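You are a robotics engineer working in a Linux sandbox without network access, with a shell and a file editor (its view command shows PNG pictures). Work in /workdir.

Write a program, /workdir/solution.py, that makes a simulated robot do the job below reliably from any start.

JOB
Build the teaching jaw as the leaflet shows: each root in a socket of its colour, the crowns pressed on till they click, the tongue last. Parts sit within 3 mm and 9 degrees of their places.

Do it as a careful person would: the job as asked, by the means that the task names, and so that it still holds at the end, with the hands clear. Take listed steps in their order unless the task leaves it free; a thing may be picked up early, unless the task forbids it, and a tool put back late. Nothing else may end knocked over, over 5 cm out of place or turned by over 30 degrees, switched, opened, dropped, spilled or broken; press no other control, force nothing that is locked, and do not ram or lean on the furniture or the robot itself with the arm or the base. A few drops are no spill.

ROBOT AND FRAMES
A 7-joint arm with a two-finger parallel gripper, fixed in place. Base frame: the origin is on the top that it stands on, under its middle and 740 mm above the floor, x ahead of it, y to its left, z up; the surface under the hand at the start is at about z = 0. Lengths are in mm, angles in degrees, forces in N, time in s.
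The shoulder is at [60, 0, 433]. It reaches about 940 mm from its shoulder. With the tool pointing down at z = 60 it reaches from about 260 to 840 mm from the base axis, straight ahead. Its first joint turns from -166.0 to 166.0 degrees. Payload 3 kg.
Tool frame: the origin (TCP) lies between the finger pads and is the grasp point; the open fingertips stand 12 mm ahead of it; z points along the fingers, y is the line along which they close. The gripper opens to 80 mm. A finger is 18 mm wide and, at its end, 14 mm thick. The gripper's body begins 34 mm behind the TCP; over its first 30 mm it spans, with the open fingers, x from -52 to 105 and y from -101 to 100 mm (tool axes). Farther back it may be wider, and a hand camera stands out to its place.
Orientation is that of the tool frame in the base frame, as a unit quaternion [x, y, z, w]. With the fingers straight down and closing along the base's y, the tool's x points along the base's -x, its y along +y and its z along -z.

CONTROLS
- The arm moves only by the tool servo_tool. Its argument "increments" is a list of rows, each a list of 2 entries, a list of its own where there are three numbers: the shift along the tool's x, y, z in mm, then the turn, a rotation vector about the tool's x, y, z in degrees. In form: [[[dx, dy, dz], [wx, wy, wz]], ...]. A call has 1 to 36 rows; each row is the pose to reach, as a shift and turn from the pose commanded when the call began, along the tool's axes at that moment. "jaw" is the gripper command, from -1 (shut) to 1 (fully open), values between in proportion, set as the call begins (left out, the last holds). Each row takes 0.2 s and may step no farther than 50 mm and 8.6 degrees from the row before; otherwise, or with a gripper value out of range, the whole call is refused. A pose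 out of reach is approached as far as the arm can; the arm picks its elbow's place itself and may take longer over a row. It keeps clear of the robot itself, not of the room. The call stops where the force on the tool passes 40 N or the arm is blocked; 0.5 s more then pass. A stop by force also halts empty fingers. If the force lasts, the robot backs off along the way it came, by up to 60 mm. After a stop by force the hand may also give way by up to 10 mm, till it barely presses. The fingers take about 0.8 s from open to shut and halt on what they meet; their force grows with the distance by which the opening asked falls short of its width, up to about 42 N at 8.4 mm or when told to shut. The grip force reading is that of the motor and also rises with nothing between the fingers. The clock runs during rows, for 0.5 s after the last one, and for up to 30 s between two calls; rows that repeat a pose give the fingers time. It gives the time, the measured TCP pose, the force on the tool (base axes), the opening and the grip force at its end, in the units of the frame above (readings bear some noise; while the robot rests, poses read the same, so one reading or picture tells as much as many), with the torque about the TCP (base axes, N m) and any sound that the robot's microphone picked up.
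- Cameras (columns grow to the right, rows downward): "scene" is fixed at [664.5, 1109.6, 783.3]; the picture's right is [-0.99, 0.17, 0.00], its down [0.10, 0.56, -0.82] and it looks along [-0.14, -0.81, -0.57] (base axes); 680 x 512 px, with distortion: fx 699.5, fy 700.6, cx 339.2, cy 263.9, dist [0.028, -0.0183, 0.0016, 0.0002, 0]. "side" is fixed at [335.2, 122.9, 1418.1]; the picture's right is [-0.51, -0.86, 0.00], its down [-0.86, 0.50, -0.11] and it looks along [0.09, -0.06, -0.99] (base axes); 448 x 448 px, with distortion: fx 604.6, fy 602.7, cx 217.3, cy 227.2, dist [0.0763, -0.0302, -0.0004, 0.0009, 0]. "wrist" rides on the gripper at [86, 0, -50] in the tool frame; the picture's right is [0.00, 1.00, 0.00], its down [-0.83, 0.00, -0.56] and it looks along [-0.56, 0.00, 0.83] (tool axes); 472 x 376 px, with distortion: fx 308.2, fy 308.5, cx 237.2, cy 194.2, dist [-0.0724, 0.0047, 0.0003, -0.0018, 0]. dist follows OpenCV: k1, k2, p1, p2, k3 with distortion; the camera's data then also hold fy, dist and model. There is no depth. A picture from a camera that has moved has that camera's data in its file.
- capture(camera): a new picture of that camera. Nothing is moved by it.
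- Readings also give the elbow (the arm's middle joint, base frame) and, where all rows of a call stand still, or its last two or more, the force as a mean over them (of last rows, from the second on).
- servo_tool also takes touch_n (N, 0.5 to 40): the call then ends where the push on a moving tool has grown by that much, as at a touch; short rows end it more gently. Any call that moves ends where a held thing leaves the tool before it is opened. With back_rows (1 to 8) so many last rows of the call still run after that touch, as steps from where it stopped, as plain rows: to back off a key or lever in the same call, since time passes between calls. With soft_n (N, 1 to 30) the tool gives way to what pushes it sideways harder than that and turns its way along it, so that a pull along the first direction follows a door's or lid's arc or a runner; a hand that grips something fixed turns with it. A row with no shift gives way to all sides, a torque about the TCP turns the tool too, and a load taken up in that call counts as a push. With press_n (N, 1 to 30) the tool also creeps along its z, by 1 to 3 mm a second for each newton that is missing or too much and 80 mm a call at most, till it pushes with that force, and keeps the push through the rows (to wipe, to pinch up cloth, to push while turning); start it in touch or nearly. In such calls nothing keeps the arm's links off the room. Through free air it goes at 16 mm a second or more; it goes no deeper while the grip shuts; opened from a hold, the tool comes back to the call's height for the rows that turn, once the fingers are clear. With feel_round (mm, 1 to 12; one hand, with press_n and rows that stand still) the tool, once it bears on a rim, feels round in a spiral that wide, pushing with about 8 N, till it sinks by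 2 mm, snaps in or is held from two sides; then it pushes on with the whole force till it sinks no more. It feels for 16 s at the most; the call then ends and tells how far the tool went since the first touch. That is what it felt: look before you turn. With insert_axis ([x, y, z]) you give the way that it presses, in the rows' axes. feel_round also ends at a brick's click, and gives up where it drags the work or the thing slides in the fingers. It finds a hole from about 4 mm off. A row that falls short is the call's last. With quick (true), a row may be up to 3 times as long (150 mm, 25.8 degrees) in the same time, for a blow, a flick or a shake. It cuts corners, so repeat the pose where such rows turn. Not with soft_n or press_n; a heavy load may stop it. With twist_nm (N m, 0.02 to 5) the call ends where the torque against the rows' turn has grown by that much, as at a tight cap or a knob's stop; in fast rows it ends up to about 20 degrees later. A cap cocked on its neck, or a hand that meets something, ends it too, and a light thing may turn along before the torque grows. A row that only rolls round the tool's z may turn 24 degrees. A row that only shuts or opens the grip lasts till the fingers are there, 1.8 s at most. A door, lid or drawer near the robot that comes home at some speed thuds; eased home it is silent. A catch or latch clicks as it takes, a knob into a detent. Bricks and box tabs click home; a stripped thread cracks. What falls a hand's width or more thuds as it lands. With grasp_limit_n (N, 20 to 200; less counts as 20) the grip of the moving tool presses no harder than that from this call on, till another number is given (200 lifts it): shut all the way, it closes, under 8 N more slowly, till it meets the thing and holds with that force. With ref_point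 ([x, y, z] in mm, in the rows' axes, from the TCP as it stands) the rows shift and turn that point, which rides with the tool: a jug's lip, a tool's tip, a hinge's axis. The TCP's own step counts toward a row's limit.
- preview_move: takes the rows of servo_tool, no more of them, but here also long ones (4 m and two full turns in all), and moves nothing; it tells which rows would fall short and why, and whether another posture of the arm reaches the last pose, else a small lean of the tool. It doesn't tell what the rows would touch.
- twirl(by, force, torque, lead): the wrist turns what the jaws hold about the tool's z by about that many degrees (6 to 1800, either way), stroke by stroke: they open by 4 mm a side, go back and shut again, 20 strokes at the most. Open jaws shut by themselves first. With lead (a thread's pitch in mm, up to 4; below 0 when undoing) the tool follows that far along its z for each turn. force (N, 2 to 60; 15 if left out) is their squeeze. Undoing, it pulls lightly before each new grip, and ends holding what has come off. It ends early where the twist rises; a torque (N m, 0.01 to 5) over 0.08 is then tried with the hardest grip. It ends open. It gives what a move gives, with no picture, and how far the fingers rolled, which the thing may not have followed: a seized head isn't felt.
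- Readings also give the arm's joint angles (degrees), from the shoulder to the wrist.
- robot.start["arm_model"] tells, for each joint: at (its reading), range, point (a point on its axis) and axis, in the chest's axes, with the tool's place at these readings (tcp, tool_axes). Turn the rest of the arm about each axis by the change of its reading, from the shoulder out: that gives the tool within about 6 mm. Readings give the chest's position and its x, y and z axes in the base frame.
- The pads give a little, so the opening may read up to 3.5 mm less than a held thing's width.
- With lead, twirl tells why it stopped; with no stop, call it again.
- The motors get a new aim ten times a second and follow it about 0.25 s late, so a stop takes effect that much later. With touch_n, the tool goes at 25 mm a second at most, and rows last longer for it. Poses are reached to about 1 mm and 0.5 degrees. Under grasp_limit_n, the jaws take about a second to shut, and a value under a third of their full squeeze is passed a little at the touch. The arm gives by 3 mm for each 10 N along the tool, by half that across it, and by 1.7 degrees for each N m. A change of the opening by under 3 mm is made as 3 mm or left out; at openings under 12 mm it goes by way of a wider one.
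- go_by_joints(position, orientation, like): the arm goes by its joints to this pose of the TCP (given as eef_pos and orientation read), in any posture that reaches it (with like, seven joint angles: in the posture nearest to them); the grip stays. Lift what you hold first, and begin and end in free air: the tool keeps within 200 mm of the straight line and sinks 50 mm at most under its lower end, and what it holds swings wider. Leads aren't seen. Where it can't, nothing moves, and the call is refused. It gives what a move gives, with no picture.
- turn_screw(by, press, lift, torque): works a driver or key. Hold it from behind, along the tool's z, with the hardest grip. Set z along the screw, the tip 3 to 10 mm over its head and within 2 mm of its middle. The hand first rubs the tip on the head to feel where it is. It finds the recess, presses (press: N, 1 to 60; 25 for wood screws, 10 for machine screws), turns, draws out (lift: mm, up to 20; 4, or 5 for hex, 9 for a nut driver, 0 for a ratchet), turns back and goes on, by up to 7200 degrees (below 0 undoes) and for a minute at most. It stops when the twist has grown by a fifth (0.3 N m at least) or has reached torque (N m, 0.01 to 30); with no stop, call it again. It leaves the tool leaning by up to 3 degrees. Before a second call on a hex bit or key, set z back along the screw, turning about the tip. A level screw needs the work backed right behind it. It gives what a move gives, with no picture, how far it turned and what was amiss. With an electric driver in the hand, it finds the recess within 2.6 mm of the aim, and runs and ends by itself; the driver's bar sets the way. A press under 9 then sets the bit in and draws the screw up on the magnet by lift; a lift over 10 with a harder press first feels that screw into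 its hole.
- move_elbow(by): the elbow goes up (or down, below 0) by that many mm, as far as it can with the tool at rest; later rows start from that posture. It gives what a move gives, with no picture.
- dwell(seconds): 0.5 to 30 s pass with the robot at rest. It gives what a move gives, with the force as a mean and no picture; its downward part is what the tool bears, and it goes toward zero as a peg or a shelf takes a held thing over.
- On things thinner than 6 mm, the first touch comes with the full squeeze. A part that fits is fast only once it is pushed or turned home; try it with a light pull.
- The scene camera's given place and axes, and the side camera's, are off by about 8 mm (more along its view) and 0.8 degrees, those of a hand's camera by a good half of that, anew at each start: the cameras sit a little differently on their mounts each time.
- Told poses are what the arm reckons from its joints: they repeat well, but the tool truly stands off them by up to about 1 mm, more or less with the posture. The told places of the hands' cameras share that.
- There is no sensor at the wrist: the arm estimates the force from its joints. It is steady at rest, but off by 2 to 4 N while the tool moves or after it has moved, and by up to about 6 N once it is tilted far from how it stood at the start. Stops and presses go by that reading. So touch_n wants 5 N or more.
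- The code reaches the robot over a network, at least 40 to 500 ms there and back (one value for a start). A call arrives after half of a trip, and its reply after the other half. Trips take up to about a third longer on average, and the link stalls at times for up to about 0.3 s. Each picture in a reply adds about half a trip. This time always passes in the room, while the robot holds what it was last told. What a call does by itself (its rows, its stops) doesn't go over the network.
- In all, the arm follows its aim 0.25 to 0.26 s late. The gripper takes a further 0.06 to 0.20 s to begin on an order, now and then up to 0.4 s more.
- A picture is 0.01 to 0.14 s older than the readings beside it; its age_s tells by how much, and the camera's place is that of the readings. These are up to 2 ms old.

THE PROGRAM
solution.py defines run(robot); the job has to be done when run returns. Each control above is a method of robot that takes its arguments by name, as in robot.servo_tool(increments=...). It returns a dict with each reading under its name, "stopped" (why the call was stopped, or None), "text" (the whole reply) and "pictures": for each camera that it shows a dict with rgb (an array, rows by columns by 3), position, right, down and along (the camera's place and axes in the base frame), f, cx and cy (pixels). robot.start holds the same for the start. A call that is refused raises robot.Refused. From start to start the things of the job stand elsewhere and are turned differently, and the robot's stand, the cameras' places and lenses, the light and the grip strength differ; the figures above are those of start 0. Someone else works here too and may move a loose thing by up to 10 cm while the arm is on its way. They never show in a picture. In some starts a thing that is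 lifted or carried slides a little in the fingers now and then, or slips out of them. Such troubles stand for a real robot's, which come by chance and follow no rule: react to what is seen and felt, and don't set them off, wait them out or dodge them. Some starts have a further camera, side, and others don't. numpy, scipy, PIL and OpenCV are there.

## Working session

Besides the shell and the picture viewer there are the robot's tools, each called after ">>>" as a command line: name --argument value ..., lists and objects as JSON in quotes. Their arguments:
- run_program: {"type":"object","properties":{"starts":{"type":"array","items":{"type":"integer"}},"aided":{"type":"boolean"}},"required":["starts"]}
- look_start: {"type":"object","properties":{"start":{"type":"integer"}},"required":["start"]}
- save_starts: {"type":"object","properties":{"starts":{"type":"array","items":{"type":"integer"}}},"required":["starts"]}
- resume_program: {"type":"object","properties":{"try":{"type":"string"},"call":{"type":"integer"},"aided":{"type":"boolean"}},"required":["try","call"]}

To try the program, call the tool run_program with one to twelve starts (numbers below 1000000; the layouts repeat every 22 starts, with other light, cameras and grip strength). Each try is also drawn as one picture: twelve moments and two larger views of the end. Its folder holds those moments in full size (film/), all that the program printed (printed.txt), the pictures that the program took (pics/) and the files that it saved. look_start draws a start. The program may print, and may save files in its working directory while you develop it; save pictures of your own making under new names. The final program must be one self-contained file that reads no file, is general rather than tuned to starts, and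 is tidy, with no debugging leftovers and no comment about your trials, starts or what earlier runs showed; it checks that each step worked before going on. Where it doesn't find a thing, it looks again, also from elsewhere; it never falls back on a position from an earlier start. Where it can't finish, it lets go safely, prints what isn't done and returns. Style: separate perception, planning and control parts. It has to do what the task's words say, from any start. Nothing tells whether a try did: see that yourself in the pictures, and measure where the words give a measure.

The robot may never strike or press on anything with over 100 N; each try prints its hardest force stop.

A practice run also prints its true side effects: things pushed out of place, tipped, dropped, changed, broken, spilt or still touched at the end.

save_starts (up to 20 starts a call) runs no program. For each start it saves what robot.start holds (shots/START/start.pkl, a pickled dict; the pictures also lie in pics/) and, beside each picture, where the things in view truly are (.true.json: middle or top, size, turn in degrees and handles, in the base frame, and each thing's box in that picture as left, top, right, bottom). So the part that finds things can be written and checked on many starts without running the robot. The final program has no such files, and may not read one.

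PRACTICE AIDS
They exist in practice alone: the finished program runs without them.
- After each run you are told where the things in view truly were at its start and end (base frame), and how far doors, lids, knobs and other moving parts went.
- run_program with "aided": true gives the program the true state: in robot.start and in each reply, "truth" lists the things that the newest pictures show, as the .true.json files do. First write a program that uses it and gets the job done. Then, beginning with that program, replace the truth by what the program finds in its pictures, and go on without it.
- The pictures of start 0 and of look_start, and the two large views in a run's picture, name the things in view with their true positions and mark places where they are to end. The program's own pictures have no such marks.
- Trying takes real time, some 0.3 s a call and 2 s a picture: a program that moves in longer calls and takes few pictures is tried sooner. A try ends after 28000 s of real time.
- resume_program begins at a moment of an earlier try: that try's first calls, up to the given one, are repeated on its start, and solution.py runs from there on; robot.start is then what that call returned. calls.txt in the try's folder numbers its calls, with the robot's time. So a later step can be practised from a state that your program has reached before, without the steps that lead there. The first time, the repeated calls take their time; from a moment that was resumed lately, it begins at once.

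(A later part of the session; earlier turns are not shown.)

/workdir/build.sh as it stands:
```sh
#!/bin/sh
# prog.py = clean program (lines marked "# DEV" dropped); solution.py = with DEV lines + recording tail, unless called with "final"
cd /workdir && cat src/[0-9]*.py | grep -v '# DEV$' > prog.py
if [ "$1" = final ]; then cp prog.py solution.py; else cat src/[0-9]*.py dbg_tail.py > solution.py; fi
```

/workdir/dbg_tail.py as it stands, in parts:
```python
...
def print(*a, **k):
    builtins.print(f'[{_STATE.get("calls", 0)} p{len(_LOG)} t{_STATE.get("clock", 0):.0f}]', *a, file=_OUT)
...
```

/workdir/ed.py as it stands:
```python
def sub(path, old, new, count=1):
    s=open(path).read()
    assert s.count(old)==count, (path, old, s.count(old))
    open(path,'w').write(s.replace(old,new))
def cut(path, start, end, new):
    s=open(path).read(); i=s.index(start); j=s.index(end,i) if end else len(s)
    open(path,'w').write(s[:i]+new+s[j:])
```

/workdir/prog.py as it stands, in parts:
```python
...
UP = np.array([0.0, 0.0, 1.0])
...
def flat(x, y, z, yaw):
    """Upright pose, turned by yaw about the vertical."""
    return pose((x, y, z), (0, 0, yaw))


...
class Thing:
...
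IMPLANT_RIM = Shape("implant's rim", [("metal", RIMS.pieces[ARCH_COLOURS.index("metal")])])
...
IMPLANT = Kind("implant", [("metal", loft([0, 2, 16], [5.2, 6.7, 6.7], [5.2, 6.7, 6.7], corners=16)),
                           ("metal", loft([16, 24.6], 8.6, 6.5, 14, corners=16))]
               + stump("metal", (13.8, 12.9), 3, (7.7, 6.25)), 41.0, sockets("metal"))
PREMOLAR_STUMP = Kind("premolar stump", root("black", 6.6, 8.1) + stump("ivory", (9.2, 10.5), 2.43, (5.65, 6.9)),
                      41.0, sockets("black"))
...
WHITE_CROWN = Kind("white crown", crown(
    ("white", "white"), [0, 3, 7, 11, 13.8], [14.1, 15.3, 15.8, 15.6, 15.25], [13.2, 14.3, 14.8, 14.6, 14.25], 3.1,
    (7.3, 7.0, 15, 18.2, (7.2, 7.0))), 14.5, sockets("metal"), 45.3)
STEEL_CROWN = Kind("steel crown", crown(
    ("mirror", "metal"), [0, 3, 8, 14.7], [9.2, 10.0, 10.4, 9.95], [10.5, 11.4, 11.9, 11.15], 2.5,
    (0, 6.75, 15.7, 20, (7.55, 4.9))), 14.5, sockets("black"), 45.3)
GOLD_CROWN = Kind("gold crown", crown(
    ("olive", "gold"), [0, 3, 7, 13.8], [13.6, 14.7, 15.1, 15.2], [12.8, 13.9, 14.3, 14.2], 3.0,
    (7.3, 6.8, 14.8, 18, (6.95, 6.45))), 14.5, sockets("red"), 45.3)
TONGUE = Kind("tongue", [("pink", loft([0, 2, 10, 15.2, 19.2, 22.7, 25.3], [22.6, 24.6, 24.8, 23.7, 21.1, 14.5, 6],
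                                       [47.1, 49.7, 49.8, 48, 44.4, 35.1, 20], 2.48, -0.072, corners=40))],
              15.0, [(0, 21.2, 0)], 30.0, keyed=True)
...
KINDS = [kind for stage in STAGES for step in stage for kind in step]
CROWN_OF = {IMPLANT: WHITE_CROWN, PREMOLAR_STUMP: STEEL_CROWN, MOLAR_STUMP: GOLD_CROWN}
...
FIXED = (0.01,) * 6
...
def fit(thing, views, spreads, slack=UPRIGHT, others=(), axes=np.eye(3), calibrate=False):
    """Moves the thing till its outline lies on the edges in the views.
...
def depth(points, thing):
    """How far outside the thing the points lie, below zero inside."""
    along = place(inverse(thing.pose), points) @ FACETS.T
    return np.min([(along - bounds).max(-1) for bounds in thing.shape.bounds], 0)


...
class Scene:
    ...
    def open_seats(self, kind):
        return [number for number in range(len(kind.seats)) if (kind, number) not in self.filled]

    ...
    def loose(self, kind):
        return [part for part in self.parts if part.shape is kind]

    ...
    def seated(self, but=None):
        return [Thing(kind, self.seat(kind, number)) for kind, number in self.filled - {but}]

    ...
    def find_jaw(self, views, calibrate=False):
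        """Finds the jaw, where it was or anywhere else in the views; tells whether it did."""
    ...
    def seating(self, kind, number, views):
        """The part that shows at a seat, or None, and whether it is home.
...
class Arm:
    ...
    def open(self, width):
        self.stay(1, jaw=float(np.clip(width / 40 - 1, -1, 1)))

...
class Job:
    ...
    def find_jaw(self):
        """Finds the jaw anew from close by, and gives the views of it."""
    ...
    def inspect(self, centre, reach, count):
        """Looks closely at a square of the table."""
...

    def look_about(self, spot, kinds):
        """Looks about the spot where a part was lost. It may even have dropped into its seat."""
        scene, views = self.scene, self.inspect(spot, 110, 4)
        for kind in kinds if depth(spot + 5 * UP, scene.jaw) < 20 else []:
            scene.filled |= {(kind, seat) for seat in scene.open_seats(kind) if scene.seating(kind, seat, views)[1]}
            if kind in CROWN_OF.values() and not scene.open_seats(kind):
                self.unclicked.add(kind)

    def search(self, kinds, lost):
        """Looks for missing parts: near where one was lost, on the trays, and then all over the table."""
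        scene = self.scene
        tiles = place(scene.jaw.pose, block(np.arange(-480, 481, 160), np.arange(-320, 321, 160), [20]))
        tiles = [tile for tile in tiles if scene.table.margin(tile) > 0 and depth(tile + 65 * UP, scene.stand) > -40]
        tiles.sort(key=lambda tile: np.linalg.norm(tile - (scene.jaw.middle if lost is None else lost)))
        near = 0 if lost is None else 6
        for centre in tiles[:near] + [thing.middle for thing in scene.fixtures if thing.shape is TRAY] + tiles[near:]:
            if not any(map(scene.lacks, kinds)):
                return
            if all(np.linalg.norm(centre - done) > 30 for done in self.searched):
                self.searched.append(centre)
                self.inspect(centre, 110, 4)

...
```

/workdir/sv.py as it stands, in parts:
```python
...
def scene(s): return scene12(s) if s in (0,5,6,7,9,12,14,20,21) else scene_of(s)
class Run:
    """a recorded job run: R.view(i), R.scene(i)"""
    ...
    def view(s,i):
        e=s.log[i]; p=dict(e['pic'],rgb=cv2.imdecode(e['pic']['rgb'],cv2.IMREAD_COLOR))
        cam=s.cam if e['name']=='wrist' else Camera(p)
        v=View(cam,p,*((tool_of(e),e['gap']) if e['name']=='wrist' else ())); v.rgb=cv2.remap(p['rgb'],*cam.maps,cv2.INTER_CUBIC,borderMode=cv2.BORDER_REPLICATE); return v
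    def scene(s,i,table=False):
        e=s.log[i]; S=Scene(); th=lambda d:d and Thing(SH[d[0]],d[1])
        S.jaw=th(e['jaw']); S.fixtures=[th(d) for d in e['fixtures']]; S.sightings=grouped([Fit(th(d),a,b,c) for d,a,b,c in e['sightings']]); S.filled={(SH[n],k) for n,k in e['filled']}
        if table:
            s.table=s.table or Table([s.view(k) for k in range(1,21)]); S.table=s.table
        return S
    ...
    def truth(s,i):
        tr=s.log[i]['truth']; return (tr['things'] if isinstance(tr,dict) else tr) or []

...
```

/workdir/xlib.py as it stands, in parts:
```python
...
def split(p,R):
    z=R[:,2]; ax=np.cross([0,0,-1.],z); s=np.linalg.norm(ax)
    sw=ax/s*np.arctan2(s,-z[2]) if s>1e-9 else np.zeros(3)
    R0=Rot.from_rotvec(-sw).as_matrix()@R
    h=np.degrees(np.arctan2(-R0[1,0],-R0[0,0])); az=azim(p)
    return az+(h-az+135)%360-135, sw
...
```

```bash
cd /workdir && cat > t_seat3.py <<'EOF'
"""single-view seating after each release, and review seating"""
from sv import *
import re
K={k.name:k for k in KINDS}
for name in sys.argv[1:]:
    R=Run(name); js=0.4; bad=[]; n=0; last=None; rev=0
    for l in open(f'runs/{name}/out.txt'):
        p=re.search(r' p(\d+)',l); p=p and int(p.group(1))
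        if 'find jaw True' in l or '] survey' in l: js=float(l.split()[-1]); last=p
        m=re.search(r'seating ([a-z ]+) (\d) ([\d.]+) ([\d.]+) n\d+ proud (\S+)',l)
        if not m: continue
        kind,seat=K[m.group(1)],int(m.group(2))
        if p==last and kind not in (IMPLANT,STEEL_CROWN,GOLD_CROWN,WHITE_CROWN,PREMOLAR_STUMP,TONGUE): continue
        S=R.scene(min(p,len(R.log)-1) if p==last else p-1); S.filled=R.scene(p-1).filled; S.jaw_support=js
        V=[R.view(k) for k in (range(p-6,p) if p==last else [p-1])]
        part,home=S.seating(kind,seat,V); n+=1
        old=float(m.group(3))>=0.7*js and float(m.group(4))>=0.3 and abs(float(m.group(5)))<2.2
        if not home or not old: bad.append((p,kind.name,'rev' if p==last else 'one',int(old),int(home),part is not None,m.group(5)))
    print(name,n,*bad,sep='\n   '); sys.stdout.flush()
EOF
export OMP_NUM_THREADS=1 && (python3 t_seat3.py 018_start2* 018_start27 018_start28 018_start31 018_start32 018_start34 018_start35 2>&1 | tail -n 1 > /dev/null; python3 t_seat3.py 018_start27 018_start28 018_start31 018_start32 018_start34 018_start35 > v/pc.txt 2>&1 & python3 t_seat3.py 018_start37 018_start38 018_start39 018_start40 018_start41 018_start42 > v/pd.txt 2>&1; wait); cat v/pc.txt v/pd.txt | cut -c1-180 | head -70
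```

```text
018_start27
   29
018_start28
   29
018_start31
   25
   (57, 'canine', 'one', 0, 1, True, '2.2')
   (148, 'implant', 'rev', 0, 1, True, '-0.0')
   (260, 'implant', 'one', 1, 0, False, '0.1')
   (266, 'implant', 'rev', 0, 1, True, '0.7')
   (296, 'implant', 'one', 0, 1, True, '0.0')
   (476, 'implant', 'one', 0, 1, True, '-1.0')
   (515, 'implant', 'one', 0, 0, False, '0.0')
018_start32
   29
   (134, 'wisdom tooth', 'one', 0, 0, True, '4.3')
018_start34
   29
018_start35
   29
018_start37
   29
018_start38
   29
018_start39
   29
   (106, 'molar', 'one', 0, 1, True, '2.2')
018_start40
   29
   (109, 'molar', 'one', 0, 0, True, '3.0')
   (121, 'wisdom tooth', 'one', 0, 0, True, '5.0')
018_start41
   29
018_start42
   30
   (102, 'molar', 'one', 0, 0, True, '3.4')
   (209, 'implant', 'one', 0, 1, True, '17.5')
```

```bash
cd /workdir && cat > t_tmp.py <<'EOF'
from sv import *
for name,p,n in (('018_start42',209,4),('018_start42',209,1),('018_start31',260,4),('018_start31',296,4),('018_start31',476,4),('018_start31',515,4)):
    R=Run(name); S=R.scene(p-1); S.jaw_support=.4; V=[R.view(k) for k in range(p-n,p)]; kind=IMPLANT; seat=S.seat(kind,0); others=[S.jaw,*S.fixtures,*S.seated((kind,0))]
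    fits=[fit(Thing(kind,seat@flat(0,0,rise,0)),V,[2,1.5,1],(0.7,0.7,3,2,2,2),others) for rise in (0,5,10,15,20)]
    rim=fit(Thing(IMPLANT_RIM,S.jaw.pose),V,[1,0.8],FIXED,others)
    print(name,p,n,[t['centre'] for t in R.truth(p-1) if 'implant' in t['name']],seat[:3,3].round(),[f'{f.support:.2f}/{f.count}' for f in fits],f'rim {rim.support:.2f}/{rim.count}',S.seating(kind,0,V)[1])
EOF
OMP_NUM_THREADS=1 python3 t_tmp.py; grep -E 'p(20[5-9]|21[0-2]) ' runs/018_start42/out.txt | cut -c1-150
```

```text
018_start42 209 4 [[446.0, 467.0, 11.0]] [378.  72.  18.] ['0.29/53', '0.18/200', '0.19/219', '0.15/244', '0.18/245'] rim 0.24/170 False
018_start42 209 1 [[446.0, 467.0, 11.0]] [378.  72.  18.] ['0.24/25', '0.19/27', '0.08/39', '0.14/45', '0.17/43'] rim 0.07/12 True
018_start31 260 4 [[436.0, -12.0, 38.0]] [437.  -7.  18.] ['0.28/43', '0.08/50', '0.22/60', '0.12/74', '0.17/80'] rim 0.20/46 True
018_start31 296 4 [[436.0, -12.0, 38.0]] [436. -11.  18.] ['0.40/175', '0.29/178', '0.16/217', '0.18/246', '0.18/294'] rim 0.19/156 True
018_start31 476 4 [[436.0, -12.0, 38.0]] [436. -11.  18.] ['0.38/58', '0.29/66', '0.15/73', '0.16/76', '0.11/86'] rim 0.20/62 True
018_start31 515 4 [[436.0, -12.0, 38.0]] [436. -11.  18.] ['0.31/6', '0.09/7', '0.20/6', '0.23/6', '0.00/0'] rim 0.30/6 True
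[677 p205 t1399]    unmoved jaw 0.36 n368 [2.3 0.6]
[677 p205 t1399]    unmoved tray 0.55 n154 [0.5 0. ]
[677 p205 t1399] SETBACK the implant isn't where it was
[686 p209 t1412]    unmoved jaw 0.40 n516 [2.3 0.8]
[686 p209 t1412]    unmoved tray 0.55 n322 [0.4 0. ]
[686 p209 t1412]    about [320. 100.  17.] 4 [1]
[686 p209 t1412]    seating implant 0 0.18 0.28 n244 proud 17.5 [ 2.4 -1.  -0.3]
```

```bash
cd /workdir && cat > t_ed.py <<'EOF'
from ed import *
cut('src/50_job.py','''    def look_about(self, spot, kinds):''','''    def search(self''','''    def look_about(self, spot, kinds):
        """Looks about the spot where a part was lost. It may even have dropped into its seat."""
        scene = self.scene
        if depth(spot + 5 * UP, scene.jaw) < 20:
            views = self.find_jaw()
            for kind, seat in [(kind, seat) for kind in kinds for seat in scene.open_seats(kind)]:
                if scene.seating(kind, seat, views)[1]:
                    scene.filled.add((kind, seat))
                    self.unclicked |= {kind} & set(CROWN_OF.values())
        self.inspect(spot, 110, 4)
        print("   about", spot.round(), [len(scene.loose(kind)) for kind in kinds])  # DEV

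''')
EOF
python3 t_ed.py && ./build.sh && python3 -c "import prog" && grep -n "loose(" prog.py
```

```text
983:    def loose(self, kind):
```

```bash
cd /workdir && cat > t_ed.py <<'EOF'
from ed import *
sub('src/24_scene.py','''    def loose(self, kind):
        return [part for part in self.parts if part.shape is kind]

''','')
open('dbg_tail.py','a').write('Scene.loose = lambda self, kind: [part for part in self.parts if part.shape is kind]\n')
EOF
python3 t_ed.py && ./build.sh && python3 -c "import solution" && cp -r src bak/src_019; df -h /workdir | tail -1
```

```text
/dev/vda        252G  7.1G   75G   9% /
```

>>> run_program --starts '[31,42,32,43,44,45,46,47,48,49,50,51]' --aided true

```text
start 31: the program ran to its end; ended at 1215 s after 659 calls; force stops 0; side effects: none; picture: runs/019_start31/film.png
truly, at the start (base frame, mm): teaching jaw middle [480.0, 72.0, 22.0], turned -135.0 degrees; model incisor middle [255.0, -38.0, 29.0], turned -135.0 degrees; model incisor middle [411.0, -68.0, 25.0], turned -111.0 degrees; model canine middle [298.0, 112.0, 27.0], turned -160.0 degrees; model premolar middle [868.0, 47.0, 25.0], turned 38.0 degrees; model premolar middle [293.0, 0.0, 29.0], turned 135.0 degrees; model molar stump middle [789.0, 367.0, 20.0], turned 169.0 degrees; model molar middle [449.0, -136.0, 24.0], turned 55.0 degrees; model wisdom tooth middle [604.0, 437.0, 23.0], turned 92.0 degrees; model incisor middle [411.0, -165.0, 25.0], turned -20.0 degrees; model incisor middle [191.0, -234.0, 25.0], turned -10.0 degrees; model canine middle [378.0, -243.0, 27.0], turned 10.0 degrees; model premolar middle [374.0, 176.0, 25.0], turned 37.0 degrees; model premolar stump middle [282.0, 200.0, 20.0], turned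 -130.0 degrees; model molar middle [786.0, 173.0, 24.0], turned 152.0 degrees; model implant middle [718.0, 360.0, 20.0], turned 7.0 degrees
truly, at the end (base frame, mm): teaching jaw middle [480.0, 72.0, 22.0], turned -135.0 degrees; model incisor middle [440.0, 151.0, 43.0], turned -159.0 degrees; model incisor middle [400.0, 112.0, 43.0], turned -112.0 degrees; model canine middle [461.0, 155.0, 45.0], turned -178.0 degrees; model premolar middle [399.0, 69.0, 43.0], turned -77.0 degrees; model premolar middle [483.0, 152.0, 43.0], turned 166.0 degrees; model molar stump middle [530.0, 132.0, 38.0], turned 152.0 degrees; model molar middle [560.0, 115.0, 42.0], turned 147.0 degrees; model wisdom tooth middle [587.0, 97.0, 41.0], turned 145.0 degrees; model incisor middle [410.0, 128.0, 43.0], turned -128.0 degrees; model incisor middle [423.0, 141.0, 43.0], turned -142.0 degrees; model canine middle [397.0, 91.0, 45.0], turned -92.0 degrees; model premolar middle [505.0, 145.0, 43.0], turned -22.0 degrees; model premolar stump middle [407.0, 47.0, 38.0], turned 113.0 degrees; model molar middle [419.0, 21.0, 42.0], turned 119.0 degrees; model implant middle [437.0, -8.0, 38.0], turned -57.0 degrees
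cpu 344 filled 20 [('SETBACK', 0), ('JAM', 0), ('NOT HOME', 0), ('THUMB', 0), ('survey', 1)]

start 42: the program ran to its end; ended at 1316 s after 714 calls; force stops 1, the hardest at 40 N; side effects: none; picture: runs/019_start42/film.png
truly, at the start (base frame, mm): teaching jaw middle [418.0, 153.0, 22.0], turned -133.0 degrees; model incisor middle [345.0, -160.0, 25.0], turned 143.0 degrees; model incisor middle [223.0, 199.0, 25.0], turned -65.0 degrees; model canine middle [518.0, 293.0, 32.0], turned -117.0 degrees; model premolar middle [671.0, 325.0, 25.0], turned -152.0 degrees; model premolar middle [172.0, 206.0, 25.0], turned 140.0 degrees; model molar stump middle [362.0, 358.0, 20.0], turned -104.0 degrees; model molar middle [294.0, -78.0, 28.0], turned -45.0 degrees; model wisdom tooth middle [804.0, 386.0, 23.0], turned 38.0 degrees; model incisor middle [269.0, 90.0, 25.0], turned -141.0 degrees; model incisor middle [392.0, -31.0, 25.0], turned 139.0 degrees; model canine middle [321.0, 45.0, 8.0], turned -41.0 degrees; model premolar middle [633.0, 377.0, 25.0], turned 7.0 degrees; model premolar stump middle [291.0, 308.0, 20.0], turned -151.0 degrees; model molar middle [744.0, 230.0, 24.0], turned 148.0 degrees; model implant middle [410.0, 391.0, 20.0], turned -107.0 degrees
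truly, at the end (base frame, mm): teaching jaw middle [418.0, 153.0, 22.0], turned -133.0 degrees; model incisor middle [375.0, 231.0, 43.0], turned -157.0 degrees; model incisor middle [337.0, 190.0, 43.0], turned -109.0 degrees; model canine middle [395.0, 236.0, 45.0], turned -176.0 degrees; model premolar middle [337.0, 147.0, 43.0], turned 106.0 degrees; model premolar middle [440.0, 227.0, 43.0], turned 161.0 degrees; model molar stump middle [466.0, 216.0, 38.0], turned 154.0 degrees; model molar middle [496.0, 199.0, 42.0], turned -31.0 degrees; model wisdom tooth middle [523.0, 182.0, 41.0], turned 147.0 degrees; model incisor middle [359.0, 221.0, 43.0], turned -138.0 degrees; model incisor middle [346.0, 207.0, 43.0], turned -127.0 degrees; model canine middle [333.0, 169.0, 45.0], turned -89.0 degrees; model premolar middle [417.0, 234.0, 43.0], turned -11.0 degrees; model premolar stump middle [346.0, 126.0, 38.0], turned 115.0 degrees; model molar middle [359.0, 100.0, 42.0], turned 121.0 degrees; model implant middle [378.0, 71.0, 38.0], turned 125.0 degrees
cpu 546 filled 20 [('SETBACK', 0), ('JAM', 0), ('NOT HOME', 0), ('THUMB', 0), ('survey', 1)]

start 32: the program ran to its end; ended at 1325 s after 673 calls; force stops 0; side effects: none; picture: runs/019_start32/film.png
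truly, at the start (base frame, mm): teaching jaw middle [479.0, 70.0, 22.0], turned -136.0 degrees; model incisor middle [469.0, -144.0, 25.0], turned 51.0 degrees; model incisor middle [318.0, -18.0, 29.0], turned -49.0 degrees; model canine middle [500.0, 405.0, 27.0], turned -101.0 degrees; model premolar middle [709.0, 319.0, 25.0], turned -155.0 degrees; model premolar middle [284.0, 22.0, 29.0], turned 131.0 degrees; model molar stump middle [276.0, 136.0, 20.0], turned -104.0 degrees; model molar middle [345.0, -132.0, 28.0], turned -49.0 degrees; model wisdom tooth middle [464.0, 329.0, 23.0], turned 16.0 degrees; model incisor middle [426.0, -254.0, 25.0], turned -61.0 degrees; model incisor middle [304.0, -333.0, 25.0], turned -63.0 degrees; model canine middle [373.0, -293.0, 27.0], turned 77.0 degrees; model premolar middle [807.0, 376.0, 25.0], turned 77.0 degrees; model premolar stump middle [427.0, 270.0, 20.0], turned -73.0 degrees; model molar middle [765.0, 284.0, 24.0], turned 42.0 degrees; model implant middle [643.0, 343.0, 20.0], turned 143.0 degrees
truly, at the end (base frame, mm): teaching jaw middle [479.0, 70.0, 22.0], turned -136.0 degrees; model incisor middle [441.0, 151.0, 43.0], turned -159.0 degrees; model incisor middle [400.0, 111.0, 43.0], turned -112.0 degrees; model canine middle [396.0, 92.0, 45.0], turned -93.0 degrees; model premolar middle [505.0, 143.0, 43.0], turned 157.0 degrees; model premolar middle [484.0, 151.0, 43.0], turned 164.0 degrees; model molar stump middle [531.0, 130.0, 38.0], turned 150.0 degrees; model molar middle [417.0, 21.0, 42.0], turned -64.0 degrees; model wisdom tooth middle [586.0, 93.0, 41.0], turned -37.0 degrees; model incisor middle [410.0, 128.0, 43.0], turned -129.0 degrees; model incisor middle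 [424.0, 141.0, 43.0], turned -143.0 degrees; model canine middle [461.0, 154.0, 45.0], turned -179.0 degrees; model premolar middle [398.0, 69.0, 43.0], turned -77.0 degrees; model premolar stump middle [405.0, 47.0, 38.0], turned -68.0 degrees; model molar middle [560.0, 112.0, 42.0], turned -34.0 degrees; model implant middle [434.0, -9.0, 38.0], turned 121.0 degrees
cpu 324 filled 20 [('SETBACK', 0), ('JAM', 0), ('NOT HOME', 0), ('THUMB', 0), ('survey', 1)]

start 43: the program ran to its end; ended at 1594 s after 800 calls; force stops 0; side effects: none; picture: runs/019_start43/film.png
truly, at the start (base frame, mm): teaching jaw middle [497.0, 149.0, 22.0], turned -137.0 degrees; model incisor middle [223.0, -33.0, 25.0], turned 77.0 degrees; model incisor middle [456.0, -30.0, 25.0], turned -35.0 degrees; model canine middle [533.0, 478.0, 27.0], turned 132.0 degrees; model premolar middle [800.0, 320.0, 25.0], turned -125.0 degrees; model premolar middle [197.0, 87.0, 29.0], turned 148.0 degrees; model molar stump middle [551.0, 330.0, 24.0], turned -135.0 degrees; model molar middle [311.0, 300.0, 24.0], turned -113.0 degrees; model wisdom tooth middle [391.0, 434.0, 23.0], turned -157.0 degrees; model incisor middle [297.0, 120.0, 25.0], turned -179.0 degrees; model incisor middle [440.0, -132.0, 25.0], turned 38.0 degrees; model canine middle [417.0, -71.0, 27.0], turned 20.0 degrees; model premolar middle [705.0, 352.0, 25.0], turned 24.0 degrees; model premolar stump middle [374.0, 44.0, 20.0], turned 17.0 degrees; model molar middle [762.0, 436.0, 24.0], turned -91.0 degrees; model implant middle [489.0, 439.0, 20.0], turned 65.0 degrees
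truly, at the end (base frame, mm): teaching jaw middle [497.0, 149.0, 22.0], turned -137.0 degrees; model incisor middle [419.0, 192.0, 43.0], turned -114.0 degrees; model incisor middle [443.0, 221.0, 43.0], turned -145.0 degrees; model canine middle [414.0, 172.0, 45.0], turned -92.0 degrees; model premolar middle [416.0, 150.0, 43.0], turned -78.0 degrees; model premolar middle [502.0, 230.0, 43.0], turned 163.0 degrees; model molar stump middle [549.0, 208.0, 38.0], turned 149.0 degrees; model molar middle [434.0, 101.0, 42.0], turned -64.0 degrees; model wisdom tooth middle [604.0, 170.0, 41.0], turned 143.0 degrees; model incisor middle [459.0, 230.0, 43.0], turned -162.0 degrees; model incisor middle [429.0, 209.0, 43.0], turned -129.0 degrees; model canine middle [480.0, 234.0, 45.0], turned 179.0 degrees; model premolar middle [524.0, 221.0, 43.0], turned -25.0 degrees; model premolar stump middle [422.0, 127.0, 38.0], turned -69.0 degrees; model molar middle [578.0, 189.0, 42.0], turned 145.0 degrees; model implant middle [450.0, 71.0, 38.0], turned -59.0 degrees
cpu 481 filled 20 [('SETBACK', 0), ('JAM', 0), ('NOT HOME', 0), ('THUMB', 0), ('survey', 1)]

start 44: the program ran to its end; ended at 1774 s after 764 calls; force stops 0; side effects: none; picture: runs/019_start44/film.png
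truly, at the start (base frame, mm): teaching jaw middle [424.0, 60.0, 22.0], turned -134.0 degrees; model incisor middle [314.0, -40.0, 25.0], turned 94.0 degrees; model incisor middle [360.0, -338.0, 25.0], turned 36.0 degrees; model canine middle [476.0, 341.0, 27.0], turned -19.0 degrees; model premolar middle [663.0, 98.0, 25.0], turned -106.0 degrees; model premolar middle [279.0, 224.0, 25.0], turned 128.0 degrees; model molar stump middle [555.0, 426.0, 20.0], turned 6.0 degrees; model molar middle [398.0, -149.0, 24.0], turned 131.0 degrees; model wisdom tooth middle [308.0, 270.0, 23.0], turned -69.0 degrees; model incisor middle [249.0, -204.0, 25.0], turned -38.0 degrees; model incisor middle [257.0, -112.0, 29.0], turned 135.0 degrees; model canine middle [332.0, -110.0, 31.0], turned -135.0 degrees; model premolar middle [770.0, 141.0, 25.0], turned -143.0 degrees; model premolar stump middle [234.0, 135.0, 20.0], turned -180.0 degrees; model molar middle [588.0, 139.0, 28.0], turned 43.0 degrees; model implant middle [590.0, 306.0, 20.0], turned 26.0 degrees
truly, at the end (base frame, mm): teaching jaw middle [424.0, 60.0, 22.0], turned -134.0 degrees; model incisor middle [353.0, 116.0, 43.0], turned -126.0 degrees; model incisor middle [344.0, 99.0, 43.0], turned -110.0 degrees; model canine middle [340.0, 79.0, 45.0], turned -90.0 degrees; model premolar middle [448.0, 133.0, 43.0], turned -22.0 degrees; model premolar middle [426.0, 141.0, 43.0], turned 166.0 degrees; model molar stump middle [473.0, 121.0, 38.0], turned -28.0 degrees; model molar middle [503.0, 104.0, 42.0], turned 148.0 degrees; model wisdom tooth middle [400.0, -47.0, 41.0], turned -54.0 degrees; model incisor middle [383.0, 139.0, 43.0], turned -159.0 degrees; model incisor middle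 [367.0, 129.0, 43.0], turned -142.0 degrees; model canine middle [403.0, 143.0, 45.0], turned -178.0 degrees; model premolar middle [343.0, 56.0, 43.0], turned -75.0 degrees; model premolar stump middle [351.0, 35.0, 38.0], turned 113.0 degrees; model molar middle [363.0, 9.0, 42.0], turned -61.0 degrees; model implant middle [381.0, -20.0, 38.0], turned -57.0 degrees
cpu 576 filled 20 [('SETBACK', 0), ('JAM', 0), ('NOT HOME', 0), ('THUMB', 0), ('survey', 1)]

start 45: the program ran to its end; ended at 1300 s after 686 calls; force stops 0; side effects: none; picture: runs/019_start45/film.png
truly, at the start (base frame, mm): teaching jaw middle [423.0, 5.0, 22.0], turned -139.0 degrees; model incisor middle [164.0, -94.0, 29.0], turned -136.0 degrees; model incisor middle [234.0, 128.0, 25.0], turned -47.0 degrees; model canine middle [632.0, 316.0, 27.0], turned 96.0 degrees; model premolar middle [382.0, 257.0, 25.0], turned -145.0 degrees; model premolar middle [260.0, 158.0, 25.0], turned -141.0 degrees; model molar stump middle [354.0, 211.0, 20.0], turned -155.0 degrees; model molar middle [272.0, -206.0, 28.0], turned -46.0 degrees; model wisdom tooth middle [580.0, 301.0, 23.0], turned -45.0 degrees; model incisor middle [211.0, -329.0, 25.0], turned -39.0 degrees; model incisor middle [312.0, -110.0, 25.0], turned 6.0 degrees; model canine middle [314.0, -336.0, 27.0], turned -70.0 degrees; model premolar middle [789.0, 88.0, 25.0], turned 40.0 degrees; model premolar stump middle [336.0, -226.0, 20.0], turned 52.0 degrees; model molar middle [705.0, 149.0, 24.0], turned 109.0 degrees; model implant middle [668.0, 202.0, 20.0], turned 54.0 degrees
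truly, at the end (base frame, mm): teaching jaw middle [423.0, 5.0, 22.0], turned -139.0 degrees; model incisor middle [357.0, 67.0, 43.0], turned -132.0 degrees; model incisor middle [346.0, 51.0, 43.0], turned -114.0 degrees; model canine middle [409.0, 90.0, 45.0], turned 176.0 degrees; model premolar middle [453.0, 77.0, 43.0], turned 154.0 degrees; model premolar middle [431.0, 85.0, 43.0], turned 162.0 degrees; model molar stump middle [477.0, 62.0, 38.0], turned 147.0 degrees; model molar middle [505.0, 42.0, 42.0], turned -38.0 degrees; model wisdom tooth middle [531.0, 23.0, 41.0], turned -39.0 degrees; model incisor middle [371.0, 79.0, 43.0], turned -147.0 degrees; model incisor middle [388.0, 88.0, 43.0], turned -164.0 degrees; model canine middle [341.0, 31.0, 45.0], turned -96.0 degrees; model premolar middle [342.0, 8.0, 43.0], turned -80.0 degrees; model premolar stump middle [348.0, -14.0, 38.0], turned 109.0 degrees; model molar middle [358.0, -41.0, 42.0], turned 114.0 degrees; model implant middle [374.0, -71.0, 38.0], turned 119.0 degrees
cpu 341 filled 20 [('SETBACK', 2), ('JAM', 0), ('NOT HOME', 0), ('THUMB', 0), ('survey', 1)]

start 46: the program ran to its end; ended at 3304 s after 1371 calls; force stops 0; side effects: none; picture: runs/019_start46/film.png
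truly, at the start (base frame, mm): teaching jaw middle [445.0, 178.0, 22.0], turned -135.0 degrees; model incisor middle [311.0, 105.0, 25.0], turned 9.0 degrees; model incisor middle [279.0, 75.0, 29.0], turned -44.0 degrees; model canine middle [706.0, 351.0, 27.0], turned 43.0 degrees; model premolar middle [408.0, 386.0, 25.0], turned -109.0 degrees; model premolar middle [277.0, 229.0, 25.0], turned 113.0 degrees; model molar stump middle [762.0, 320.0, 20.0], turned 142.0 degrees; model molar middle [369.0, -77.0, 24.0], turned -143.0 degrees; model wisdom tooth middle [275.0, 294.0, 23.0], turned 144.0 degrees; model incisor middle [241.0, 36.0, 29.0], turned 46.0 degrees; model incisor middle [405.0, -31.0, 25.0], turned -122.0 degrees; model canine middle [318.0, -147.0, 27.0], turned -97.0 degrees; model premolar middle [330.0, 316.0, 25.0], turned -146.0 degrees; model premolar stump middle [316.0, 39.0, 24.0], turned -134.0 degrees; model molar middle [791.0, 405.0, 24.0], turned -148.0 degrees; model implant middle [676.0, 391.0, 20.0], turned -133.0 degrees
truly, at the end (base frame, mm): teaching jaw middle [445.0, 178.0, 22.0], turned -135.0 degrees; model incisor middle [365.0, 218.0, 43.0], turned -111.0 degrees; model incisor middle [405.0, 257.0, 43.0], turned -159.0 degrees; model canine middle [425.0, 261.0, 45.0], turned -180.0 degrees; model premolar middle [448.0, 259.0, 43.0], turned 166.0 degrees; model premolar middle [364.0, 175.0, 43.0], turned 104.0 degrees; model molar stump middle [495.0, 238.0, 38.0], turned 151.0 degrees; model molar middle [384.0, 127.0, 42.0], turned 119.0 degrees; model wisdom tooth middle [551.0, 203.0, 41.0], turned 145.0 degrees; model incisor middle [388.0, 247.0, 43.0], turned -142.0 degrees; model incisor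 middle [375.0, 234.0, 43.0], turned -128.0 degrees; model canine middle [361.0, 197.0, 45.0], turned -92.0 degrees; model premolar middle [469.0, 251.0, 43.0], turned 158.0 degrees; model premolar stump middle [371.0, 153.0, 38.0], turned -67.0 degrees; model molar middle [524.0, 221.0, 42.0], turned -33.0 degrees; model implant middle [401.0, 98.0, 38.0], turned 123.0 degrees
^^^^^^^^^^^^^^^^^^^^^^^^^
  File "solution.py", line 2306, in g
    if o['clock'] > 3300 and not _STATE.get('aborted'): _STATE['aborted'] = 1; raise KeyError('DEV ABORT')
                                                                               ^^^^^^^^^^^^^^^^^^^^^^^^^^^
KeyError: 'DEV ABORT'

cpu 731 filled 18 [('SETBACK', 8), ('JAM', 3), ('NOT HOME', 0), ('THUMB', 0), ('survey', 5)]

start 47: the program ran to its end; ended at 1478 s after 753 calls; force stops 0; side effects: none; picture: runs/019_start47/film.png
truly, at the start (base frame, mm): teaching jaw middle [423.0, 7.0, 22.0], turned -132.0 degrees; model incisor middle [229.0, -90.0, 29.0], turned -34.0 degrees; model incisor middle [291.0, -258.0, 25.0], turned 25.0 degrees; model canine middle [781.0, 175.0, 27.0], turned -90.0 degrees; model premolar middle [737.0, 87.0, 25.0], turned 52.0 degrees; model premolar middle [234.0, 44.0, 25.0], turned 28.0 degrees; model molar stump middle [232.0, 134.0, 20.0], turned -139.0 degrees; model molar middle [375.0, -196.0, 24.0], turned -15.0 degrees; model wisdom tooth middle [692.0, 229.0, 23.0], turned -69.0 degrees; model incisor middle [193.0, -130.0, 29.0], turned 48.0 degrees; model incisor middle [232.0, -30.0, 25.0], turned -178.0 degrees; model canine middle [114.0, -314.0, 27.0], turned 177.0 degrees; model premolar middle [564.0, 332.0, 25.0], turned 43.0 degrees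; model premolar stump middle [369.0, -354.0, 20.0], turned -169.0 degrees; model molar middle [363.0, 268.0, 24.0], turned 73.0 degrees; model implant middle [387.0, 207.0, 20.0], turned 37.0 degrees
truly, at the end (base frame, mm): teaching jaw middle [423.0, 7.0, 22.0], turned -132.0 degrees; model incisor middle [350.0, 60.0, 43.0], turned -126.0 degrees; model incisor middle [341.0, 42.0, 43.0], turned -108.0 degrees; model canine middle [338.0, 22.0, 45.0], turned -89.0 degrees; model premolar middle [342.0, 0.0, 43.0], turned -73.0 degrees; model premolar middle [422.0, 88.0, 43.0], turned -13.0 degrees; model molar stump middle [470.0, 70.0, 38.0], turned 154.0 degrees; model molar middle [501.0, 53.0, 42.0], turned -30.0 degrees; model wisdom tooth middle [403.0, -101.0, 41.0], turned -52.0 degrees; model incisor middle [363.0, 74.0, 43.0], turned -140.0 degrees; model incisor middle [379.0, 84.0, 43.0], turned -157.0 degrees; model canine middle [399.0, 89.0, 45.0], turned -175.0 degrees; model premolar middle [444.0, 81.0, 43.0], turned -20.0 degrees; model premolar stump middle [351.0, -21.0, 38.0], turned -64.0 degrees; model molar middle [364.0, -47.0, 42.0], turned 121.0 degrees; model implant middle [384.0, -75.0, 38.0], turned -54.0 degrees
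cpu 424 filled 20 [('SETBACK', 2), ('JAM', 0), ('NOT HOME', 0), ('THUMB', 0), ('survey', 1)]

start 48: the program ran to its end; ended at 3302 s after 1620 calls; force stops 0; side effects: none; picture: runs/019_start48/film.png
truly, at the start (base frame, mm): teaching jaw middle [428.0, -2.0, 22.0], turned -132.0 degrees; model incisor middle [181.0, -108.0, 29.0], turned -136.0 degrees; model incisor middle [221.0, 101.0, 25.0], turned 34.0 degrees; model canine middle [615.0, 258.0, 27.0], turned 178.0 degrees; model premolar middle [727.0, 74.0, 25.0], turned 62.0 degrees; model premolar middle [203.0, 49.0, 25.0], turned -150.0 degrees; model molar stump middle [632.0, 33.0, 20.0], turned -148.0 degrees; model molar middle [345.0, -251.0, 24.0], turned 43.0 degrees; model wisdom tooth middle [707.0, 152.0, 23.0], turned 164.0 degrees; model incisor middle [240.0, 70.0, 25.0], turned 153.0 degrees; model incisor middle [245.0, -285.0, 25.0], turned 61.0 degrees; model canine middle [391.0, -357.0, 27.0], turned 15.0 degrees; model premolar middle [455.0, 322.0, 25.0], turned -153.0 degrees; model premolar stump middle [391.0, -180.0, 20.0], turned 27.0 degrees; model molar middle [443.0, 231.0, 24.0], turned -112.0 degrees; model implant middle [348.0, 143.0, 20.0], turned 90.0 degrees
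truly, at the end (base frame, mm): teaching jaw middle [428.0, -2.0, 22.0], turned -132.0 degrees; model incisor middle [369.0, 66.0, 43.0], turned -140.0 degrees; model incisor middle [356.0, 52.0, 43.0], turned -125.0 degrees; model canine middle [405.0, 81.0, 45.0], turned -176.0 degrees; model premolar middle [348.0, -8.0, 43.0], turned -73.0 degrees; model premolar middle [427.0, 80.0, 43.0], turned 168.0 degrees; model molar stump middle [476.0, 62.0, 38.0], turned 154.0 degrees; model molar middle [506.0, 45.0, 42.0], turned 150.0 degrees; model wisdom tooth middle [534.0, 28.0, 41.0], turned 148.0 degrees; model incisor middle [385.0, 76.0, 43.0], turned -157.0 degrees; model incisor middle [347.0, 35.0, 43.0], turned -108.0 degrees; model canine middle [344.0, 14.0, 45.0], turned -90.0 degrees; model premolar middle [450.0, 73.0, 43.0], turned 160.0 degrees; model premolar stump middle [356.0, -30.0, 38.0], turned -65.0 degrees; model molar middle [370.0, -55.0, 42.0], turned 121.0 degrees; model implant middle [389.0, -83.0, 38.0], turned 126.0 degrees
^^^^^^^^^^^^^^^^^^^^^^^^^
  File "solution.py", line 2306, in g
    if o['clock'] > 3300 and not _STATE.get('aborted'): _STATE['aborted'] = 1; raise KeyError('DEV ABORT')
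                                                                               ^^^^^^^^^^^^^^^^^^^^^^^^^^^
KeyError: 'DEV ABORT'

cpu 982 filled 15 [('SETBACK', 2), ('JAM', 0), ('NOT HOME', 3), ('THUMB', 0), ('survey', 4)]

start 49: the program ran to its end; ended at 1480 s after 672 calls; force stops 0; side effects: none; picture: runs/019_start49/film.png
truly, at the start (base frame, mm): teaching jaw middle [483.0, 66.0, 22.0], turned -136.0 degrees; model incisor middle [329.0, 228.0, 25.0], turned -114.0 degrees; model incisor middle [445.0, -84.0, 16.0], turned 111.0 degrees; model canine middle [579.0, 375.0, 27.0], turned 102.0 degrees; model premolar middle [461.0, 428.0, 25.0], turned 166.0 degrees; model premolar middle [307.0, 169.0, 25.0], turned -164.0 degrees; model molar stump middle [811.0, 389.0, 20.0], turned -153.0 degrees; model molar middle [283.0, -180.0, 24.0], turned -150.0 degrees; model wisdom tooth middle [621.0, 445.0, 23.0], turned 170.0 degrees; model incisor middle [322.0, -245.0, 25.0], turned -95.0 degrees; model incisor middle [273.0, 146.0, 25.0], turned -39.0 degrees; model canine middle [439.0, 259.0, 27.0], turned -111.0 degrees; model premolar middle [400.0, 295.0, 25.0], turned 158.0 degrees; model premolar stump middle [414.0, -196.0, 20.0], turned 98.0 degrees; model molar middle [731.0, 324.0, 24.0], turned -5.0 degrees; model implant middle [849.0, 164.0, 20.0], turned -10.0 degrees
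truly, at the end (base frame, mm): teaching jaw middle [483.0, 66.0, 22.0], turned -136.0 degrees; model incisor middle [444.0, 146.0, 43.0], turned -160.0 degrees; model incisor middle [404.0, 107.0, 43.0], turned -112.0 degrees; model canine middle [464.0, 150.0, 45.0], turned -179.0 degrees; model premolar middle [508.0, 140.0, 43.0], turned 157.0 degrees; model premolar middle [487.0, 147.0, 43.0], turned 165.0 degrees; model molar stump middle [534.0, 127.0, 38.0], turned -29.0 degrees; model molar middle [421.0, 17.0, 42.0], turned -62.0 degrees; model wisdom tooth middle [456.0, -39.0, 41.0], turned 124.0 degrees; model incisor middle [413.0, 124.0, 43.0], turned -129.0 degrees; model incisor middle [427.0, 137.0, 43.0], turned -145.0 degrees; model canine middle [399.0, 87.0, 45.0], turned -92.0 degrees; model premolar middle [402.0, 65.0, 43.0], turned 103.0 degrees; model premolar stump middle [409.0, 43.0, 38.0], turned 112.0 degrees; model molar middle [563.0, 109.0, 42.0], turned -33.0 degrees; model implant middle [438.0, -13.0, 38.0], turned -58.0 degrees
cpu 318 filled 20 [('SETBACK', 2), ('JAM', 0), ('NOT HOME', 0), ('THUMB', 0), ('survey', 1)]

start 50: the program ran to its end; ended at 1638 s after 858 calls; force stops 0; side effects: none; picture: runs/019_start50/film.png
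truly, at the start (base frame, mm): teaching jaw middle [494.0, 66.0, 22.0], turned -135.0 degrees; model incisor middle [287.0, -211.0, 25.0], turned 166.0 degrees; model incisor middle [311.0, -167.0, 25.0], turned -16.0 degrees; model canine middle [451.0, 344.0, 27.0], turned -83.0 degrees; model premolar middle [756.0, 328.0, 25.0], turned -124.0 degrees; model premolar middle [370.0, 169.0, 25.0], turned -64.0 degrees; model molar stump middle [706.0, 358.0, 20.0], turned 131.0 degrees; model molar middle [365.0, -148.0, 28.0], turned -45.0 degrees; model wisdom tooth middle [536.0, 331.0, 23.0], turned -166.0 degrees; model incisor middle [215.0, -234.0, 25.0], turned 89.0 degrees; model incisor middle [272.0, 125.0, 25.0], turned -95.0 degrees; model canine middle [325.0, 203.0, 27.0], turned -111.0 degrees; model premolar middle [355.0, 259.0, 25.0], turned -154.0 degrees; model premolar stump middle [364.0, -15.0, 20.0], turned -143.0 degrees; model molar middle [769.0, 241.0, 24.0], turned 115.0 degrees; model implant middle [688.0, 197.0, 24.0], turned 135.0 degrees
truly, at the end (base frame, mm): teaching jaw middle [494.0, 66.0, 22.0], turned -135.0 degrees; model incisor middle [424.0, 122.0, 43.0], turned -127.0 degrees; model incisor middle [415.0, 105.0, 43.0], turned -110.0 degrees; model canine middle [411.0, 85.0, 45.0], turned -91.0 degrees; model premolar middle [413.0, 63.0, 43.0], turned 104.0 degrees; model premolar middle [497.0, 147.0, 43.0], turned -15.0 degrees; model molar stump middle [544.0, 127.0, 38.0], turned 152.0 degrees; model molar middle [574.0, 109.0, 42.0], turned -33.0 degrees; model wisdom tooth middle [601.0, 91.0, 41.0], turned 146.0 degrees; model incisor middle [438.0, 135.0, 43.0], turned -142.0 degrees; model incisor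 middle [454.0, 145.0, 43.0], turned -159.0 degrees; model canine middle [474.0, 149.0, 45.0], turned -178.0 degrees; model premolar middle [518.0, 139.0, 43.0], turned 157.0 degrees; model premolar stump middle [421.0, 41.0, 38.0], turned -67.0 degrees; model molar middle [434.0, 15.0, 42.0], turned 118.0 degrees; model implant middle [451.0, -14.0, 38.0], turned 123.0 degrees
cpu 594 filled 20 [('SETBACK', 0), ('JAM', 0), ('NOT HOME', 0), ('THUMB', 0), ('survey', 2)]

start 51: the program ran to its end; ended at 3310 s after 1200 calls; force stops 0; side effects: none; picture: runs/019_start51/film.png
truly, at the start (base frame, mm): teaching jaw middle [480.0, 71.0, 22.0], turned -135.0 degrees; model incisor middle [255.0, -38.0, 29.0], turned -135.0 degrees; model incisor middle [361.0, -11.0, 25.0], turned 65.0 degrees; model canine middle [801.0, 154.0, 27.0], turned 163.0 degrees; model premolar middle [767.0, 183.0, 25.0], turned 62.0 degrees; model premolar middle [293.0, 0.0, 29.0], turned 135.0 degrees; model molar stump middle [769.0, 116.0, 20.0], turned 92.0 degrees; model molar middle [335.0, -220.0, 24.0], turned -4.0 degrees; model wisdom tooth middle [687.0, 365.0, 23.0], turned -17.0 degrees; model incisor middle [291.0, -75.0, 29.0], turned 45.0 degrees; model incisor middle [233.0, 75.0, 25.0], turned 145.0 degrees; model canine middle [403.0, -110.0, 31.0], turned -135.0 degrees; model premolar middle [858.0, 68.0, 25.0], turned -98.0 degrees; model premolar stump middle [362.0, 268.0, 20.0], turned 86.0 degrees; model molar middle [750.0, 311.0, 24.0], turned -40.0 degrees; model implant middle [554.0, 357.0, 20.0], turned 58.0 degrees
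truly, at the end (base frame, mm): teaching jaw middle [480.0, 71.0, 22.0], turned -135.0 degrees; model incisor middle [401.0, 111.0, 43.0], turned -111.0 degrees; model incisor middle [440.0, 151.0, 43.0], turned -158.0 degrees; model canine middle [397.0, 91.0, 45.0], turned -91.0 degrees; model premolar middle [505.0, 145.0, 43.0], turned -23.0 degrees; model premolar middle [483.0, 152.0, 43.0], turned 167.0 degrees; model molar stump middle [769.0, 116.0, 20.0], turned 92.0 degrees; model molar middle [335.0, -220.0, 24.0], turned -4.0 degrees; model wisdom tooth middle [687.0, 365.0, 23.0], turned -17.0 degrees; model incisor middle [410.0, 128.0, 43.0], turned -130.0 degrees; model incisor middle [423.0, 141.0, 43.0], turned -143.0 degrees; model canine middle [460.0, 155.0, 45.0], turned -178.0 degrees; model premolar middle [888.0, 17.0, 9.0], turned -67.0 degrees; model premolar stump middle [362.0, 268.0, 20.0], turned 86.0 degrees; model molar middle [750.0, 311.0, 24.0], turned -40.0 degrees; model implant middle [554.0, 357.0, 20.0], turned 58.0 degrees
^^^^^^^^^^^^^^^^^^^^^^^^^
  File "solution.py", line 2306, in g
    if o['clock'] > 3300 and not _STATE.get('aborted'): _STATE['aborted'] = 1; raise KeyError('DEV ABORT')
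                                                                               ^^^^^^^^^^^^^^^^^^^^^^^^^^^
KeyError: 'DEV ABORT'

cpu 1873 filled 8 [('SETBACK', 6), ('JAM', 0), ('NOT HOME', 0), ('THUMB', 0), ('survey', 3)]
```

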